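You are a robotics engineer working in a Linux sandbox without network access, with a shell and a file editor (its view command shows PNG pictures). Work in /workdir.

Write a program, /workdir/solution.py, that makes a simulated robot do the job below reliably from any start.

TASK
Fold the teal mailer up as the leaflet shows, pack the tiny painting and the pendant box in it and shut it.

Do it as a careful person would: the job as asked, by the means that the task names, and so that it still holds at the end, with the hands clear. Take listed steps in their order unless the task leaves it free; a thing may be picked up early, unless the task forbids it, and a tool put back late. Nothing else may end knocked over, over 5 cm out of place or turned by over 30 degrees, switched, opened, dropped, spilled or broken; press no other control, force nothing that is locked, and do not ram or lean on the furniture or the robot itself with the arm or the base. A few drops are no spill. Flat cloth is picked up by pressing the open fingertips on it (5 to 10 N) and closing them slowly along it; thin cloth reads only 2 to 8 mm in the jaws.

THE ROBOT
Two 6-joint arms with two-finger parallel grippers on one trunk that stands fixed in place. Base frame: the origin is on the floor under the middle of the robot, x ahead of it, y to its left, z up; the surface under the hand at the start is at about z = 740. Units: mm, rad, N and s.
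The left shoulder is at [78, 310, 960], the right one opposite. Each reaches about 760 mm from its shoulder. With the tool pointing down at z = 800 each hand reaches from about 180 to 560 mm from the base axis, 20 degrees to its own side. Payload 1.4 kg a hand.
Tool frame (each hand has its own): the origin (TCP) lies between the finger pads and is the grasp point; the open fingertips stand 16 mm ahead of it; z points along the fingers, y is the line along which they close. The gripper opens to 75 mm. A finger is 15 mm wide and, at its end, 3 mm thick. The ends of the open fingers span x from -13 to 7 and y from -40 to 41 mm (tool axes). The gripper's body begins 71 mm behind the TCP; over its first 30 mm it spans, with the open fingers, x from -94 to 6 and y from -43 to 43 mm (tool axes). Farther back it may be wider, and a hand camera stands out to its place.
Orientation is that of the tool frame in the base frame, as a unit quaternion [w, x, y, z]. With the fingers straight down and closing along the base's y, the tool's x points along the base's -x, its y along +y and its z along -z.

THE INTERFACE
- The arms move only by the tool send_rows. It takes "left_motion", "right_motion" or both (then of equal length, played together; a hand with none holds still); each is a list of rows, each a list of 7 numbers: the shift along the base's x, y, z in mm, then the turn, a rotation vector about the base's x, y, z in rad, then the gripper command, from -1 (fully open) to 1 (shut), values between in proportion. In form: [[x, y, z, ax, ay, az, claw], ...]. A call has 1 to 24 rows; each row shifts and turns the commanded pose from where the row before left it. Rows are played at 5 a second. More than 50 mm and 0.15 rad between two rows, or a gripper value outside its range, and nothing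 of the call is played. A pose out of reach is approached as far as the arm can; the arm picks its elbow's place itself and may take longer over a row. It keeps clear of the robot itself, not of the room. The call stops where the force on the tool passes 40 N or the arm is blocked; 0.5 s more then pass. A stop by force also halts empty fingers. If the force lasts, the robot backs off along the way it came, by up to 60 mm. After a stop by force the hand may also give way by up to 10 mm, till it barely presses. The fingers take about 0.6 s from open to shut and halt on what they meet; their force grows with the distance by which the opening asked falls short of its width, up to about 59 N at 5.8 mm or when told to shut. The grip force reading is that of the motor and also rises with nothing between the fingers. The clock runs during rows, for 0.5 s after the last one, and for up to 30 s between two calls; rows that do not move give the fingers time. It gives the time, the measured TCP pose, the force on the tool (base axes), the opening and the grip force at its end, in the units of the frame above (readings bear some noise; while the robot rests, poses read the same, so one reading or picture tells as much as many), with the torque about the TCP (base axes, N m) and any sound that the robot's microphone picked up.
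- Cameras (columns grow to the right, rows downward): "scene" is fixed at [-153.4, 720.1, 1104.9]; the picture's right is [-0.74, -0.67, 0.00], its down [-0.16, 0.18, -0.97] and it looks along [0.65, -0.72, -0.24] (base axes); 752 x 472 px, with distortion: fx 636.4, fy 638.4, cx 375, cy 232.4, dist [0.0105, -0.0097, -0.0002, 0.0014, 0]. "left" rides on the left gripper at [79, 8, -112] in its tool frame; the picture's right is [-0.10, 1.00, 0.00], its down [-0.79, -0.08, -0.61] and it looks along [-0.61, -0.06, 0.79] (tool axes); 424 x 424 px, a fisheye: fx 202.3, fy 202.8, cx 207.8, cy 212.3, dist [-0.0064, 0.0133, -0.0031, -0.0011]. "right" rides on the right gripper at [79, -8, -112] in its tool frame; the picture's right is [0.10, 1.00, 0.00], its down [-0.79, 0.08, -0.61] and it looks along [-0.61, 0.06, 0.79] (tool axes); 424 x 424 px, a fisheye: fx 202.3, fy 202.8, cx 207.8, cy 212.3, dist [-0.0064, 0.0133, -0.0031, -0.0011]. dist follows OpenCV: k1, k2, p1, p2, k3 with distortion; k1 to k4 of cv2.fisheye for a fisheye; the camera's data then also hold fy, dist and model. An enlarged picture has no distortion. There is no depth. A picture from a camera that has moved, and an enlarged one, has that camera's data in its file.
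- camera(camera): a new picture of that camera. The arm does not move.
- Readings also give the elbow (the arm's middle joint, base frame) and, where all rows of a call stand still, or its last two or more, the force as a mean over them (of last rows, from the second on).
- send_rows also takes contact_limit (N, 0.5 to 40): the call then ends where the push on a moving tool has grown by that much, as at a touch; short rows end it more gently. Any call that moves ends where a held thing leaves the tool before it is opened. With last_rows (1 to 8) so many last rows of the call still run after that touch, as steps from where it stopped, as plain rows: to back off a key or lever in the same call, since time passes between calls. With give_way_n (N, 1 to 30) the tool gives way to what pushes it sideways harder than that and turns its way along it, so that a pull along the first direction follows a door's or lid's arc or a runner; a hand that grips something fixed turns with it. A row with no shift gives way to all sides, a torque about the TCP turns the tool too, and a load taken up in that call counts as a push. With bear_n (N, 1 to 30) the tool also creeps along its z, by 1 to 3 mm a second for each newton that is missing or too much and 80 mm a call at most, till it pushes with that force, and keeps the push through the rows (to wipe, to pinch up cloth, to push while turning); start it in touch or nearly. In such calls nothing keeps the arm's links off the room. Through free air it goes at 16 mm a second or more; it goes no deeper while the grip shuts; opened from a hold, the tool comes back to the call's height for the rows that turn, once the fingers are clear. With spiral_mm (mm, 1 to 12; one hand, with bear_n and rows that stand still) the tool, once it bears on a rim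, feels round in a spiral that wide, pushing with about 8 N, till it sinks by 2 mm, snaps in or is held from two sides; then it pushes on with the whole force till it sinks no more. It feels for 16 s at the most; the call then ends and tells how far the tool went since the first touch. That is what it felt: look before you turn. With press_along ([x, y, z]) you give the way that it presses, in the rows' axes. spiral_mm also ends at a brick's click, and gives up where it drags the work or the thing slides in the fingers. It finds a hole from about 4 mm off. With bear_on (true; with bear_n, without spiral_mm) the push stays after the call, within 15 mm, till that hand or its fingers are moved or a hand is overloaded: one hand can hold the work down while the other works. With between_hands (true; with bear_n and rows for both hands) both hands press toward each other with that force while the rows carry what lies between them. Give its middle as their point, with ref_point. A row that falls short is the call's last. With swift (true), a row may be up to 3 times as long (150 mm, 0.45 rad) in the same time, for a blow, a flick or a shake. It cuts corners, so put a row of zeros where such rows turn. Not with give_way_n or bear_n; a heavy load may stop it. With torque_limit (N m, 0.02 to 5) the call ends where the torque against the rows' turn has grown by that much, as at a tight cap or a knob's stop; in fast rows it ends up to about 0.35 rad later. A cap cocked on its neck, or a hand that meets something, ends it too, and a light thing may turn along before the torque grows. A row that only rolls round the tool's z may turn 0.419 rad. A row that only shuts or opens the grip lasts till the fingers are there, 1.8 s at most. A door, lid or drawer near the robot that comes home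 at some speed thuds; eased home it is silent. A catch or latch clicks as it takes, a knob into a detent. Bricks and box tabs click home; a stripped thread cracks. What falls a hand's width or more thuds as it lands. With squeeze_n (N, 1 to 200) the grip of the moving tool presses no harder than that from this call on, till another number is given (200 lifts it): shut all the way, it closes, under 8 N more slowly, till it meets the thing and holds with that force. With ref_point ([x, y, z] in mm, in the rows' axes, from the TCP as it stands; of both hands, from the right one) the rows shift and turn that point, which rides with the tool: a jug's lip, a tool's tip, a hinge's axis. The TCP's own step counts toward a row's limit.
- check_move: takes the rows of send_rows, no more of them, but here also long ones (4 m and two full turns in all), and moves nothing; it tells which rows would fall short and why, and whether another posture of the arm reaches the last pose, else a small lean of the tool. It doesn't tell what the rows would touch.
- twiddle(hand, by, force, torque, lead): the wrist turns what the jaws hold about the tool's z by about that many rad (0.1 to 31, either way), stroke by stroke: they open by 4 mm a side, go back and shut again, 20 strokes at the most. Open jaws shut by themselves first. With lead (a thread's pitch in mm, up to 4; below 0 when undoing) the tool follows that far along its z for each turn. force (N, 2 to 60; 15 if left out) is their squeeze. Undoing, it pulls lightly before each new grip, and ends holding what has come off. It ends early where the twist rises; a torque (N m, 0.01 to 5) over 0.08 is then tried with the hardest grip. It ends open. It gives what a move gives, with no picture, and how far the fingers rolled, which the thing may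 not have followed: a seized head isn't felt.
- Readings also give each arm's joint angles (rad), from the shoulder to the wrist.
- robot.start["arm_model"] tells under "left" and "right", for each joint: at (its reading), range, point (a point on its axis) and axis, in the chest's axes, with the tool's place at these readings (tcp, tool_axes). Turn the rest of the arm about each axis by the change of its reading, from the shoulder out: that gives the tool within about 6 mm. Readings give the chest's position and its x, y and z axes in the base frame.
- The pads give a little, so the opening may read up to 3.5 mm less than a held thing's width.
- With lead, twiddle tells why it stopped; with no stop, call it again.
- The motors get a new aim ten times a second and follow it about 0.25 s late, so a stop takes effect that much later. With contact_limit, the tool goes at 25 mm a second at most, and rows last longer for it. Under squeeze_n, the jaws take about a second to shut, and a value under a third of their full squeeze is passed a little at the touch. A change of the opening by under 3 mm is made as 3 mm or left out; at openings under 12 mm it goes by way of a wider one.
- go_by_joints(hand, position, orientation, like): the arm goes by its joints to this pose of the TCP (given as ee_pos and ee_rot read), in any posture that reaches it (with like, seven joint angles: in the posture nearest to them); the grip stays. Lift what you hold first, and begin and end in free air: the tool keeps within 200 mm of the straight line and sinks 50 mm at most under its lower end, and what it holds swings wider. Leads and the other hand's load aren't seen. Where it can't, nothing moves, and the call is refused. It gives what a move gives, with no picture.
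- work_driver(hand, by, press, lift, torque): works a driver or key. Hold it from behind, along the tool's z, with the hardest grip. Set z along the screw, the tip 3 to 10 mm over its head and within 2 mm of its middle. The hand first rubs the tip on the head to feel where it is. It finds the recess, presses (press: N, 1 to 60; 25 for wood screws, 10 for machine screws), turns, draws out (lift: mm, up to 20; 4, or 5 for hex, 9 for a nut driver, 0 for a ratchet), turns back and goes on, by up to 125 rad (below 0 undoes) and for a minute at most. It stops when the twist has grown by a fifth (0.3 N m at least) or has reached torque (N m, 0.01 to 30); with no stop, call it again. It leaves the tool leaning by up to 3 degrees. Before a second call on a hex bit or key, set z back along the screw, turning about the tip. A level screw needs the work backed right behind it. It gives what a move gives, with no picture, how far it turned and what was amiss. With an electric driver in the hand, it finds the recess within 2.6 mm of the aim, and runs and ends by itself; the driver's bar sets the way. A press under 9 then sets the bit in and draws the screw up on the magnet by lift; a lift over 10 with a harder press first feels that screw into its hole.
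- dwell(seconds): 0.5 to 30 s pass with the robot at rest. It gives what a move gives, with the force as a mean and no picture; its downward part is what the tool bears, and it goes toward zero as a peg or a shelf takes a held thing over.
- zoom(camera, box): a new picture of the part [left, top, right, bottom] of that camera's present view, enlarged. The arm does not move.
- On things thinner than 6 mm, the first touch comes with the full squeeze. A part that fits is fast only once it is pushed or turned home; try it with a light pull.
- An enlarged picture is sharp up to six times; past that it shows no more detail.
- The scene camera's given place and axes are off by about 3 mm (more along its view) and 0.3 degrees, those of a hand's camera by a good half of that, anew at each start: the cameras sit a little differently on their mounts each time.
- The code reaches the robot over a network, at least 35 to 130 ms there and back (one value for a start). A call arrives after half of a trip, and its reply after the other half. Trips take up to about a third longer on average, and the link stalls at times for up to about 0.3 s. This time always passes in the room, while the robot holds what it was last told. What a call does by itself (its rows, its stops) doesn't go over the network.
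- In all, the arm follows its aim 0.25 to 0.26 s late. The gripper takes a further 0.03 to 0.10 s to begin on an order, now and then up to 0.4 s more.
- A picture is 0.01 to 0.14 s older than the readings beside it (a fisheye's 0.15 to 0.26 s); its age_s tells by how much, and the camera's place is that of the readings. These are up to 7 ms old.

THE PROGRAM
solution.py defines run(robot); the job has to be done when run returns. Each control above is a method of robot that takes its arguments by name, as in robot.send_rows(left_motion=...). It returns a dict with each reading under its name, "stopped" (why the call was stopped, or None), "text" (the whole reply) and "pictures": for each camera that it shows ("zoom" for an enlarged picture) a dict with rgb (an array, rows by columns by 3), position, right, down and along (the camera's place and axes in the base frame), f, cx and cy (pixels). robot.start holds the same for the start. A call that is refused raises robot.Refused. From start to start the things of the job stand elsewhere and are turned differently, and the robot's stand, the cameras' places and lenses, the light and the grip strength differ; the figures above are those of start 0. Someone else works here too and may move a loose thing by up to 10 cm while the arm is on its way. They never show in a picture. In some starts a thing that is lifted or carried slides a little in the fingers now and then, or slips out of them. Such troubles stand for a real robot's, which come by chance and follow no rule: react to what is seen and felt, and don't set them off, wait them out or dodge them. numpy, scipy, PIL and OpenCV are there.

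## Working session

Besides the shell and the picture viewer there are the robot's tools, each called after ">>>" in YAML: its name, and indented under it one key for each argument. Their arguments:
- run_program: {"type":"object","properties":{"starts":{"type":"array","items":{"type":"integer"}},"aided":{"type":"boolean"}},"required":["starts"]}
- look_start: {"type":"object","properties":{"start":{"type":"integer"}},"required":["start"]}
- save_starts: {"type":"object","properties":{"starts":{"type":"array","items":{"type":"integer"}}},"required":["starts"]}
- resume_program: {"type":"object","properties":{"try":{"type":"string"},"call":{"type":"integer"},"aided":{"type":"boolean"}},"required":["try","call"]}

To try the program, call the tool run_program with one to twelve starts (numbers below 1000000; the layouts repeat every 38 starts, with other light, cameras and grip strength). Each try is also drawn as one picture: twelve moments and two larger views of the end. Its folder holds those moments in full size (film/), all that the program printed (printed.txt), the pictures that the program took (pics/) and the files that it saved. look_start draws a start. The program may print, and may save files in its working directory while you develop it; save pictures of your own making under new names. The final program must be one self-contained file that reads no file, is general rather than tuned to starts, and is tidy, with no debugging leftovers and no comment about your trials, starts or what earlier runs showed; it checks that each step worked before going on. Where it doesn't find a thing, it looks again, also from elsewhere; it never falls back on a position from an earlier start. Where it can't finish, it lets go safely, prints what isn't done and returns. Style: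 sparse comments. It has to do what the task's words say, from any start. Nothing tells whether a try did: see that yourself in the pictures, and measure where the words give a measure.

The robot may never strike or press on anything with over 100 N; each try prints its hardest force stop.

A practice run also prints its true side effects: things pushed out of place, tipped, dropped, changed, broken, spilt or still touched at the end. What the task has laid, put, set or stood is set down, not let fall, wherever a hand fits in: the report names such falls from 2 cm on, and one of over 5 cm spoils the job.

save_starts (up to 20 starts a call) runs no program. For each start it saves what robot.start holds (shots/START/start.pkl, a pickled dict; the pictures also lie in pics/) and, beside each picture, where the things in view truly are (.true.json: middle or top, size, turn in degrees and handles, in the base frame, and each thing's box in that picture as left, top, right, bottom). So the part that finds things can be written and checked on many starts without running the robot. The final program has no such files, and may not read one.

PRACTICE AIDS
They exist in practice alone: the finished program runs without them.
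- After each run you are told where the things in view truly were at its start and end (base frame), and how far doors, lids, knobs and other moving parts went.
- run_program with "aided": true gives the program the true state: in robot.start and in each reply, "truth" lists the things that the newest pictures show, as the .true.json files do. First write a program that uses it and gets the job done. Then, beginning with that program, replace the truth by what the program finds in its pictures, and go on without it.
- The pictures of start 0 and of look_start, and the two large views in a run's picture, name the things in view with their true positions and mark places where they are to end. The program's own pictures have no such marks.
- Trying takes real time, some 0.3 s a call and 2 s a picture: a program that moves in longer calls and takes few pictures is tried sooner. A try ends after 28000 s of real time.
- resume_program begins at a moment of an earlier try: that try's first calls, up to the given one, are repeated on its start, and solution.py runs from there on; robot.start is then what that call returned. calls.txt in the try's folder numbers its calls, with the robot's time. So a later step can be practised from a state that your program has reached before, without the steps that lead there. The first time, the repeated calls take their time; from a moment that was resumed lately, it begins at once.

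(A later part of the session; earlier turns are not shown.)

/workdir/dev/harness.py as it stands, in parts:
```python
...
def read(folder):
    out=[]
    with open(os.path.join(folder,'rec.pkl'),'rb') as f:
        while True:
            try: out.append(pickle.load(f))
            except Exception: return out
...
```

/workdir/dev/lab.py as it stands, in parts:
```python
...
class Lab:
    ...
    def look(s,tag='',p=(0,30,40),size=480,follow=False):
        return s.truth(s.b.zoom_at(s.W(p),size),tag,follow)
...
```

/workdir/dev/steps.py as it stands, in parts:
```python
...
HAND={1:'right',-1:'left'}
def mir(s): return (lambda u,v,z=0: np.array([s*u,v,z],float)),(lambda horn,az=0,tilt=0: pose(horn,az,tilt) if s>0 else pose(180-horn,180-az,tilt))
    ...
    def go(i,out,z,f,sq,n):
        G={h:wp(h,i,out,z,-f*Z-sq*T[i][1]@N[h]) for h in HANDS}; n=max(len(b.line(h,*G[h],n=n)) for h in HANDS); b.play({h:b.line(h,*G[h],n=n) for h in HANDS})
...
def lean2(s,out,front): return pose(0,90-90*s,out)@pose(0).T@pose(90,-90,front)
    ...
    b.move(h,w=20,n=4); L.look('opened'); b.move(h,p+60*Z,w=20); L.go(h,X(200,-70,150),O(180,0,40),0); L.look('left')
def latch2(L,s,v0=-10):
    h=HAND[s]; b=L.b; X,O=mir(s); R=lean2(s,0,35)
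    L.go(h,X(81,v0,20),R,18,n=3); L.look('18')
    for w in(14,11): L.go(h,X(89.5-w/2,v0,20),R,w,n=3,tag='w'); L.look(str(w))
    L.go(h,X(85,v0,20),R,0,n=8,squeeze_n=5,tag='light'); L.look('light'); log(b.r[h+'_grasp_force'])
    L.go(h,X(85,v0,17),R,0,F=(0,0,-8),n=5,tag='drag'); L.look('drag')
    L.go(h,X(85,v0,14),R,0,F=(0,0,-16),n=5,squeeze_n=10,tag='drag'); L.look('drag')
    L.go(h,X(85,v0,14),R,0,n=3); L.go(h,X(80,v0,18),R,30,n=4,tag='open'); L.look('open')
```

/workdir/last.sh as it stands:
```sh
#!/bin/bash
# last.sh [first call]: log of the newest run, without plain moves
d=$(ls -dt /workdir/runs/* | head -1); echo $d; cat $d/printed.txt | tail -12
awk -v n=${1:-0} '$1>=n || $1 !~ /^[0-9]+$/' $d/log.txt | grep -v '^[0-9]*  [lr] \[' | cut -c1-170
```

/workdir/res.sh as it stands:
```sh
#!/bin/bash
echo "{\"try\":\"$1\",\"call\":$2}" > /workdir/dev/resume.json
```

>>> resume_program:
  try: "044_start5"
  call: 181
  aided: true

```text
start 5: the program ran to its end; ended at 348 s after 15 calls; force stops 0; side effects: post box right inner is still touched; post box left front ear is still touched; picture: runs/045_start5/film.png
truly, at the start (base frame, mm): teal mailer middle [424.0, -20.0, 741.0], turned -95.0 degrees; tiny painting middle [520.0, 312.0, 748.0], turned -130.0 degrees; teal mailer inside top [428.0, -20.0, 743.0], turned -95.0 degrees; pendant box middle [666.0, -204.0, 749.0], turned -121.0 degrees; teal mailer right inner wall middle [408.0, -202.0, 741.0], turned to 0.0 degrees (shut 90.0, open 0.0); teal mailer right wall top middle [411.0, -170.0, 741.0], turned to 0.0 degrees (shut 90.0, open 0.0); teal mailer left inner wall middle [440.0, 162.0, 741.0], turned to 0.0 degrees (shut 90.0, open 0.0); teal mailer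 right front ear middle [333.0, -121.0, 741.0], turned to -0.0 degrees (shut 90.0, open 0.0); teal mailer right outer wall middle [414.0, -137.0, 741.0], turned to -0.0 degrees (shut 90.0, open 0.0); teal mailer left wall top middle [437.0, 130.0, 741.0], turned to 0.0 degrees (shut 90.0, open 0.0); teal mailer left front ear middle [352.0, 96.0, 741.0], turned to -0.0 degrees (shut 90.0, open 0.0)
truly, at the end (base frame, mm): teal mailer middle [393.0, 7.0, 741.0], turned -88.0 degrees; tiny painting middle [520.0, 312.0, 748.0], turned -130.0 degrees; pendant box middle [666.0, -204.0, 749.0], turned -121.0 degrees; teal mailer right inner wall middle [396.0, -66.0, 777.0], turned to 92.9 degrees (shut 90.0, open 0.0); teal mailer right front ear middle [367.0, -79.0, 769.0], turned to 89.4 degrees (shut 90.0, open 0.0); teal mailer right outer wall middle [396.0, -82.0, 771.0], turned to 88.4 degrees (shut 90.0, open 0.0); teal mailer left back ear middle [423.0, 95.0, 772.0], turned to 84.6 degrees (shut 90.0, open 0.0); teal mailer right wall top middle [396.0, -80.0, 802.0], turned to 66.1 degrees (shut 90.0, open 0.0); teal mailer right back ear middle [430.0, -77.0, 772.0], turned to 89.2 degrees (shut 90.0, open 0.0); teal mailer left front ear middle [359.0, 94.0, 769.0], turned to 81.9 degrees (shut 90.0, open 0.0); teal mailer left lid wing middle [446.0, 108.0, 853.0], turned to -0.7 degrees (shut 90.0, open 0.0); teal mailer left outer wall middle [388.0, 125.0, 742.0], turned to 0.4 degrees (shut 90.0, open 0.0); teal mailer left wall top middle [386.0, 158.0, 742.0], turned to -0.0 degrees (shut 90.0, open 0.0); teal mailer front wall middle [339.0, 5.0, 771.0], turned to 91.4 degrees (shut 90.0, open 0.0); teal mailer back wall middle [450.0, 9.0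, 771.0], turned to 83.0 degrees (shut 90.0, open 0.0); teal mailer left inner wall middle [385.0, 190.0, 742.0], turned to -0.0 degrees (shut 90.0, open 0.0)
truly, parts that move: teal mailer right inner wall turns from 90 (shut) to 0 (open) degrees: 0 at the start, 0 to 109.6 on the way, 92.9 at the end; teal mailer right wall top turns from 90 (shut) to 0 (open) degrees: 0 at the start, 0 to 96.7 on the way, 66.1 at the end; teal mailer left inner wall turns from 90 (shut) to 0 (open) degrees: 0 at the start, 0 to 0 on the way, -0 at the end; teal mailer right front ear turns from 90 (shut) to 0 (open) degrees: -0 at the start, -0 to 89.7 on the way, 89.4 at the end; teal mailer right outer wall turns from 90 (shut) to 0 (open) degrees: -0 at the start, -0 to 90.2 on the way, 88.4 at the end; teal mailer left wall top turns from 90 (shut) to 0 (open) degrees: 0 at the start, 0 to 0 on the way, -0 at the end; teal mailer left front ear turns from 90 (shut) to 0 (open) degrees: -0 at the start, -0 to 88.6 on the way, 81.9 at the end; teal mailer left back ear turns from 90 (shut) to 0 (open) degrees: 84.7 at the start, 84.6 to 84.7 on the way, 84.6 at the end
```

```bash
cd /workdir && ./last.sh 181; ls runs/045_start5/pics | grep png | tr '\n' ' '
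```

```text
/workdir/runs/045_start5
181     closing ([394.0, 6.0, 741.0], -89.0, 0) back=86 bearL=85 bearR=90 fearL=81 fearR=90 front=91 innerR=61 outerR=90 topR=97
183     18 ([394.0, 7.0, 742.0], -88.0, 0) back=84 bearL=85 bearR=89 fearL=82 fearR=90 front=91 innerR=81 outerR=90 topR=84
184 w r [80.1 -7.8 24.6] err [-2.4  2.2  4.6] F [-1.1  0.6  0.7] w 16.6
185     14 ([394.0, 7.0, 742.0], -88.0, 0) back=84 bearL=85 bearR=90 fearL=82 fearR=90 front=91 innerR=93 outerR=90 topR=76
186 w r [82.7 -7.7 23.8] err [-1.3  2.3  3.8] F [-1.9  2.   0. ] w 11.9
187     11 ([394.0, 8.0, 741.0], -88.0, 0) back=84 bearL=85 bearR=90 fearL=82 fearR=90 front=91 innerR=107 outerR=90 topR=69
188 light r [82.7 -7.7 23.8] err [-2.3  2.3  3.8] F [-2.6  0.9 -0.2] w 11.9
189     light ([394.0, 8.0, 742.0], -88.0, 0) back=84 bearL=85 bearR=90 fearL=82 fearR=90 front=91 innerR=107 outerR=90 topR=69
4.3
190 drag r [82.5 -9.6 16.4] err [-2.5  0.4 -0.6] F [-0.7  0.5  9.1] w 12.2
191     drag ([394.0, 8.0, 741.0], -88.0, 0) back=84 bearL=85 bearR=90 fearL=82 fearR=90 front=91 innerR=107 outerR=90 topR=70
192 drag r [ 84.9 -14.2   5.3] err [-0.1 -4.2 -8.7] F [-2.   2.6 12.1] w 10.4
193     drag ([393.0, 7.0, 741.0], -88.0, 0) back=83 bearL=85 bearR=90 fearL=82 fearR=90 front=91 innerR=109 outerR=90 topR=69
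195 open r [79.  -7.4 20.5] err [-1.   2.6  2.5] F [ 0.2  0.8 -0.9] w 29.7
196     open ([393.0, 7.0, 741.0], -88.0, 0) back=83 bearL=85 bearR=89 fearL=82 fearR=90 front=91 innerR=102 outerR=89 topR=70
228_zoom.png 230_zoom.png 232_zoom.png 234_zoom.png 236_zoom.png 238_zoom.png 241_zoom.png 244_zoom.png 
```

```bash
cd /workdir && python3 - <<'EOF'
from PIL import Image
a=Image.open('runs/005_start5/pics/010_zoom.png'); print(a.size)
b=Image.open('runs/038_start5/pics/154_zoom.png'); c=Image.open('runs/042_start5/pics/208_zoom.png'); d=Image.open('runs/038_start5/pics/150_zoom.png')
W=Image.new('RGB',(1500,1000))
W.paste(a.crop((280,320,620,472)).resize((1020,456),Image.LANCZOS),(0,0))
W.paste(b.crop((290,150,450,220)).resize((800,350),Image.LANCZOS),(0,460))
W.paste(c.crop((220,200,420,260)).resize((700,210),Image.LANCZOS),(800,460))
W.paste(d.crop((290,60,420,110)).resize((650,250),Image.LANCZOS),(800,700))
W.save('v/a.png')
EOF
```

```text
(752, 472)
```

View /workdir/v/a.png

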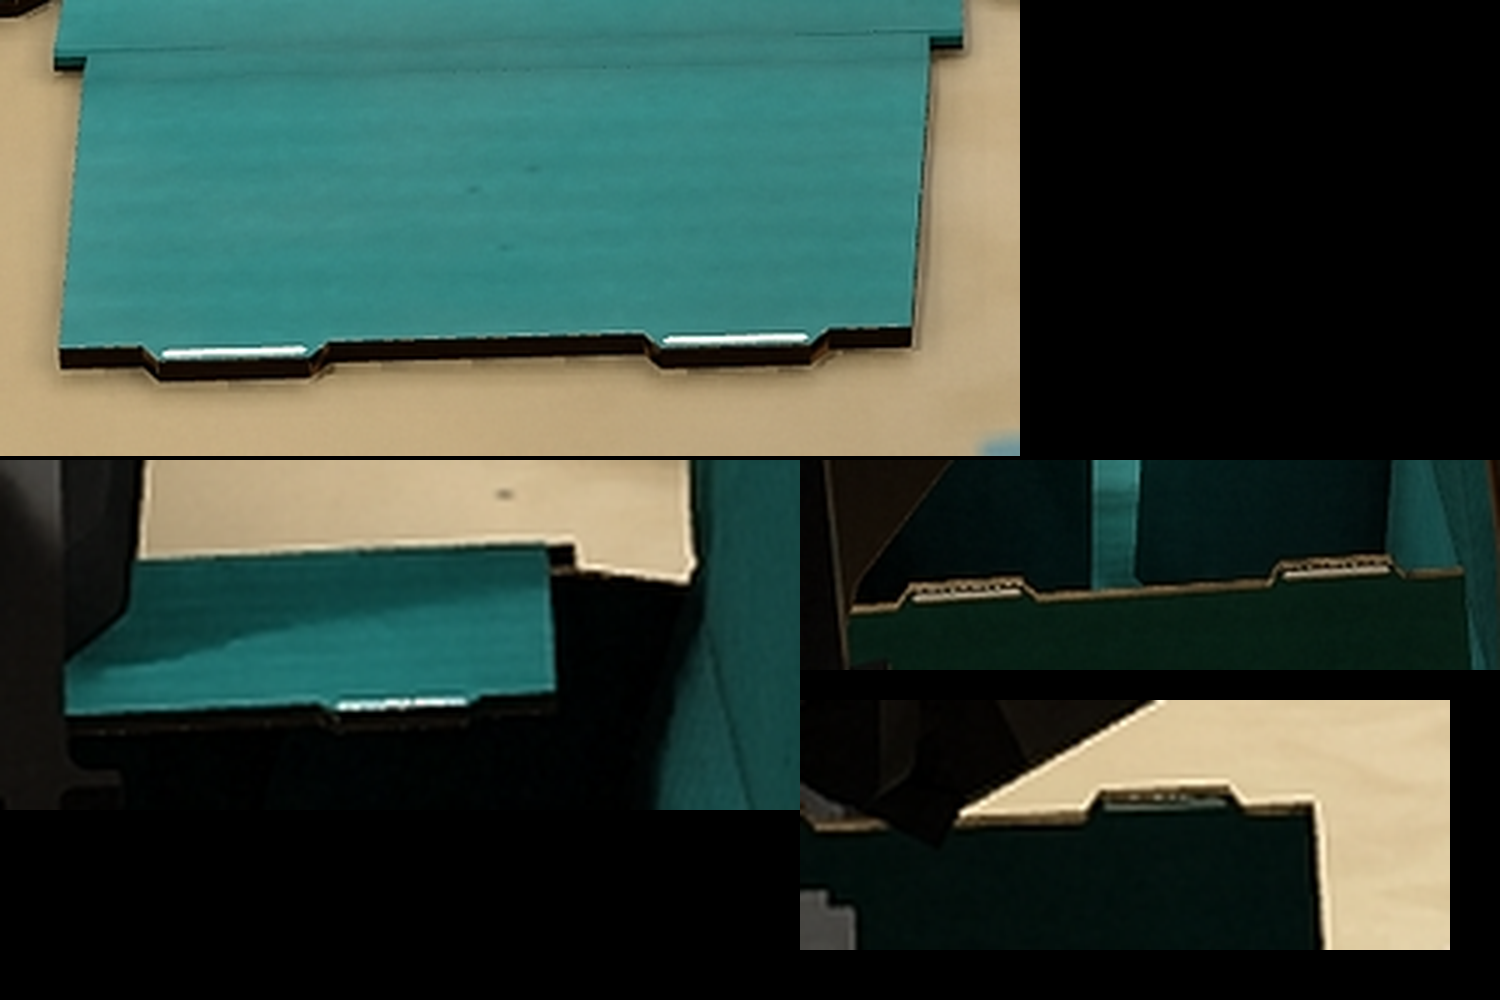

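```bash
cd /workdir && python3 - <<'EOF'
s=open('dev/steps.py').read()
s=s[:s.index('def latch2')]+'''def latch2(L,s,v0=-10):
    h=HAND[s]; b=L.b; X,O=mir(s); R=lean2(s,0,35)
    L.go(h,X(81,v0,20),R,18,n=3); L.look('18'); R=lean2(s,6,35)
    L.go(h,X(79,v0,10),R,22,n=3,tag='low'); L.look('low')
    L.go(h,X(85,v0,10),R,0,n=8,squeeze_n=7,tag='light'); L.look('light'); log(b.r[h+'_grasp_force'])
    L.go(h,X(85,v0,10),R,0,n=4,squeeze_n=14,tag='14'); L.look('14 N'); log(b.r[h+'_grasp_force'])
    L.go(h,X(85,v0,10),R,0,n=4,squeeze_n=22,tag='22'); L.look('22 N'); log(b.r[h+'_grasp_force'])
    L.go(h,X(85,v0,9),R,0,F=(0,0,-12),n=5,tag='drag'); L.look('drag')
    L.go(h,X(85,v0,8),R,0,F=(0,0,-22),n=5,tag='drag'); L.look('drag')
    L.go(h,X(85,v0,8),R,0,n=4); L.go(h,X(80,v0,14),R,30,n=4,tag='open'); L.look('open')
'''
open('dev/steps.py','w').write(s)
EOF
./res.sh 045_start5 183
```

```text
(no output)
```

>>> resume_program:
  try: "045_start5"
  call: 183
  aided: true

```text
start 5: the program ran to its end; ended at 352 s after 15 calls; force stops 0; side effects: post box back is still touched; post box right side is still touched; post box left front ear is still touched; post box left dust is still touched; picture: runs/046_start5/film.png
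truly, at the start (base frame, mm): teal mailer middle [424.0, -20.0, 741.0], turned -95.0 degrees; tiny painting middle [520.0, 312.0, 748.0], turned -130.0 degrees; teal mailer inside top [428.0, -20.0, 743.0], turned -95.0 degrees; pendant box middle [666.0, -204.0, 749.0], turned -121.0 degrees; teal mailer right inner wall middle [408.0, -202.0, 741.0], turned to 0.0 degrees (shut 90.0, open 0.0); teal mailer right wall top middle [411.0, -170.0, 741.0], turned to 0.0 degrees (shut 90.0, open 0.0); teal mailer left inner wall middle [440.0, 162.0, 741.0], turned to 0.0 degrees (shut 90.0, open 0.0); teal mailer right front ear middle [333.0, -121.0, 741.0], turned to -0.0 degrees (shut 90.0, open 0.0); teal mailer right outer wall middle [414.0, -137.0, 741.0], turned to -0.0 degrees (shut 90.0, open 0.0); teal mailer left wall top middle [437.0, 130.0, 741.0], turned to 0.0 degrees (shut 90.0, open 0.0); teal mailer left front ear middle [352.0, 96.0, 741.0], turned to -0.0 degrees (shut 90.0, open 0.0)
truly, at the end (base frame, mm): teal mailer middle [393.0, 8.0, 742.0], turned -87.0 degrees; tiny painting middle [520.0, 312.0, 748.0], turned -130.0 degrees; pendant box middle [666.0, -204.0, 749.0], turned -121.0 degrees; teal mailer right inner wall middle [397.0, -73.0, 774.0], turned to 108.4 degrees (shut 90.0, open 0.0); teal mailer right outer wall middle [397.0, -81.0, 771.0], turned to 89.8 degrees (shut 90.0, open 0.0); teal mailer left back ear middle [422.0, 96.0, 772.0], turned to 84.6 degrees (shut 90.0, open 0.0); teal mailer right wall top middle [397.0, -77.0, 802.0], turned to 69.6 degrees (shut 90.0, open 0.0); teal mailer right front ear middle [368.0, -79.0, 769.0], turned to 89.5 degrees (shut 90.0, open 0.0); teal mailer right back ear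 middle [431.0, -76.0, 772.0], turned to 89.5 degrees (shut 90.0, open 0.0); teal mailer left front ear middle [359.0, 95.0, 769.0], turned to 80.4 degrees (shut 90.0, open 0.0); teal mailer left lid wing middle [445.0, 109.0, 853.0], turned to -0.4 degrees (shut 90.0, open 0.0); teal mailer left outer wall middle [387.0, 126.0, 742.0], turned to 0.4 degrees (shut 90.0, open 0.0); teal mailer left wall top middle [385.0, 158.0, 742.0], turned to -0.0 degrees (shut 90.0, open 0.0); teal mailer front wall middle [340.0, 5.0, 771.0], turned to 91.3 degrees (shut 90.0, open 0.0); teal mailer back wall middle [450.0, 11.0, 771.0], turned to 83.4 degrees (shut 90.0, open 0.0); teal mailer right lid wing middle [455.0, -88.0, 853.0], turned to -1.3 degrees (shut 90.0, open 0.0)
truly, parts that move: teal mailer right inner wall turns from 90 (shut) to 0 (open) degrees: 0 at the start, 0 to 108.4 on the way, 108.4 at the end; teal mailer right wall top turns from 90 (shut) to 0 (open) degrees: 0 at the start, 0 to 96.7 on the way, 69.6 at the end; teal mailer left inner wall turns from 90 (shut) to 0 (open) degrees: 0 at the start, 0 to 0 on the way, -0 at the end; teal mailer right front ear turns from 90 (shut) to 0 (open) degrees: -0 at the start, -0 to 89.7 on the way, 89.5 at the end; teal mailer right outer wall turns from 90 (shut) to 0 (open) degrees: -0 at the start, -0 to 90.2 on the way, 89.8 at the end; teal mailer left wall top turns from 90 (shut) to 0 (open) degrees: 0 at the start, 0 to 0 on the way, -0 at the end; teal mailer left front ear turns from 90 (shut) to 0 (open) degrees: -0 at the start, -0 to 83.2 on the way, 80.4 at the end; teal mailer left back ear turns from 90 (shut) to 0 (open) degrees: 84.7 at the start, 84.6 to 84.7 on the way, 84.6 at the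 end
```

```bash
cd /workdir && ./last.sh 183; ls runs/046_start5/pics | grep png | tr '\n' ' '
```

```text
/workdir/runs/046_start5
183     18 ([394.0, 7.0, 742.0], -88.0, 0) back=84 bearL=85 bearR=89 fearL=82 fearR=90 front=91 innerR=81 outerR=90 topR=84
184 low r [ 82.9 -11.5   9.7] err [ 3.9 -1.5 -0.3] F [-0.1  0.1  1.9] w 21.4
185     low ([394.0, 8.0, 741.0], -88.0, 0) back=84 bearL=85 bearR=90 fearL=83 fearR=90 front=91 innerR=108 outerR=90 topR=70
186 light r [ 83.1 -12.8  10.3] err [-1.9 -2.8  0.3] F [-3.   1.4 -1.7] w 12.4
187     light ([393.0, 7.0, 742.0], -88.0, 0) back=84 bearL=85 bearR=90 fearL=81 fearR=90 front=91 innerR=108 outerR=90 topR=70
4.9
188 14 r [ 83.6 -13.1  10. ] err [-1.4 -3.1 -0. ] F [-3.4  1.6 -0.6] w 12.1
189     14 N ([392.0, 6.0, 742.0], -88.0, 0) back=83 bearL=85 bearR=90 fearL=80 fearR=90 front=91 innerR=108 outerR=90 topR=70
13.4
190 22 r [ 84.1 -12.9  10. ] err [-0.9 -2.9 -0. ] F [-3.5  1.1 -0.7] w 11.9
191     22 N ([392.0, 6.0, 742.0], -88.0, 0) back=83 bearL=85 bearR=90 fearL=80 fearR=90 front=91 innerR=108 outerR=90 topR=70
19.5
192 drag r [ 84.8 -14.9   7.5] err [-0.2 -4.9 -1.5] F [-3.4  0.8 16.4] w 11.7
193     drag ([392.0, 6.0, 742.0], -88.0, 0) back=83 bearL=85 bearR=90 fearL=80 fearR=90 front=91 innerR=108 outerR=90 topR=70
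194 TEXT right hand out of reach, approached as far as the arm can: row 5 (row 5: the arm would meet the robot's body; short by 10.0 mm and 0.035 rad)
194 drag r [ 87.5 -20.1   3.7] err [  2.5 -10.1  -4.3] F [-2.1 -0.2 25.4] w 11.7
195     drag ([392.0, 6.0, 741.0], -88.0, 0) back=83 bearL=85 bearR=90 fearL=80 fearR=90 front=91 innerR=108 outerR=90 topR=70
197 open r [75.1  7.2 22.6] err [-4.9 17.2  8.6] F [ 1.7 -0.5 -0.9] w 29.9
198     open ([393.0, 8.0, 742.0], -87.0, 0) back=83 bearL=85 bearR=90 fearL=80 fearR=90 front=91 innerR=108 outerR=90 topR=70
231_zoom.png 233_zoom.png 235_zoom.png 237_zoom.png 239_zoom.png 241_zoom.png 243_zoom.png 247_zoom.png 
```

```bash
cd /workdir; ls; cat solution.py
```

```text
calib.pkl
dev
dry.py
fit0.py
last.sh
mont.py
pics
plot.py
res.sh
runs
shots
snap.py
solution.py
start0
t.py
t2.py
tab.py
v
import sys; sys.path.insert(0,'/workdir/dev')
from steps import *; import harness
def main(robot):
    L=start5(robot); b=L.b
    drag(L,{'left':(-134.7,78),'right':(134.7,78)},np.array([385,20]),-145)
    drag(L,{'left':(0,-102.5),'right':(0,270.3)},np.array([395,70]),180,horn=180)
    back_wall(L,1); L.A={'back':81,'lid':12}|L.A
    front_wall(L,1); L.A={'front':81}|L.A
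    turn(L,1,np.array([410,0])); upright(L,1); ears(L,-1)
    release(L,'right',np.array([60,0,70])); L.go('right',(200,-60,120),pose(180,0,40),0); L.look('free',follow=True); L.A={'front':81}|L.A
    X,O=mir(-1); L.go('left',X(100,-60,110),O(180,0,40),40); grip_front(L,'left',-35,O(180,0,40)); upright(L,-1); ears(L,1)
    side_up(L,1); side_roll(L,1); side_back(L,1); leave_front(L,-1); take_front(L,1); brace(L,-1); soft_leave(L,1); side_down(L,1); latch2(L,1)
run=harness.wrap(main)
```

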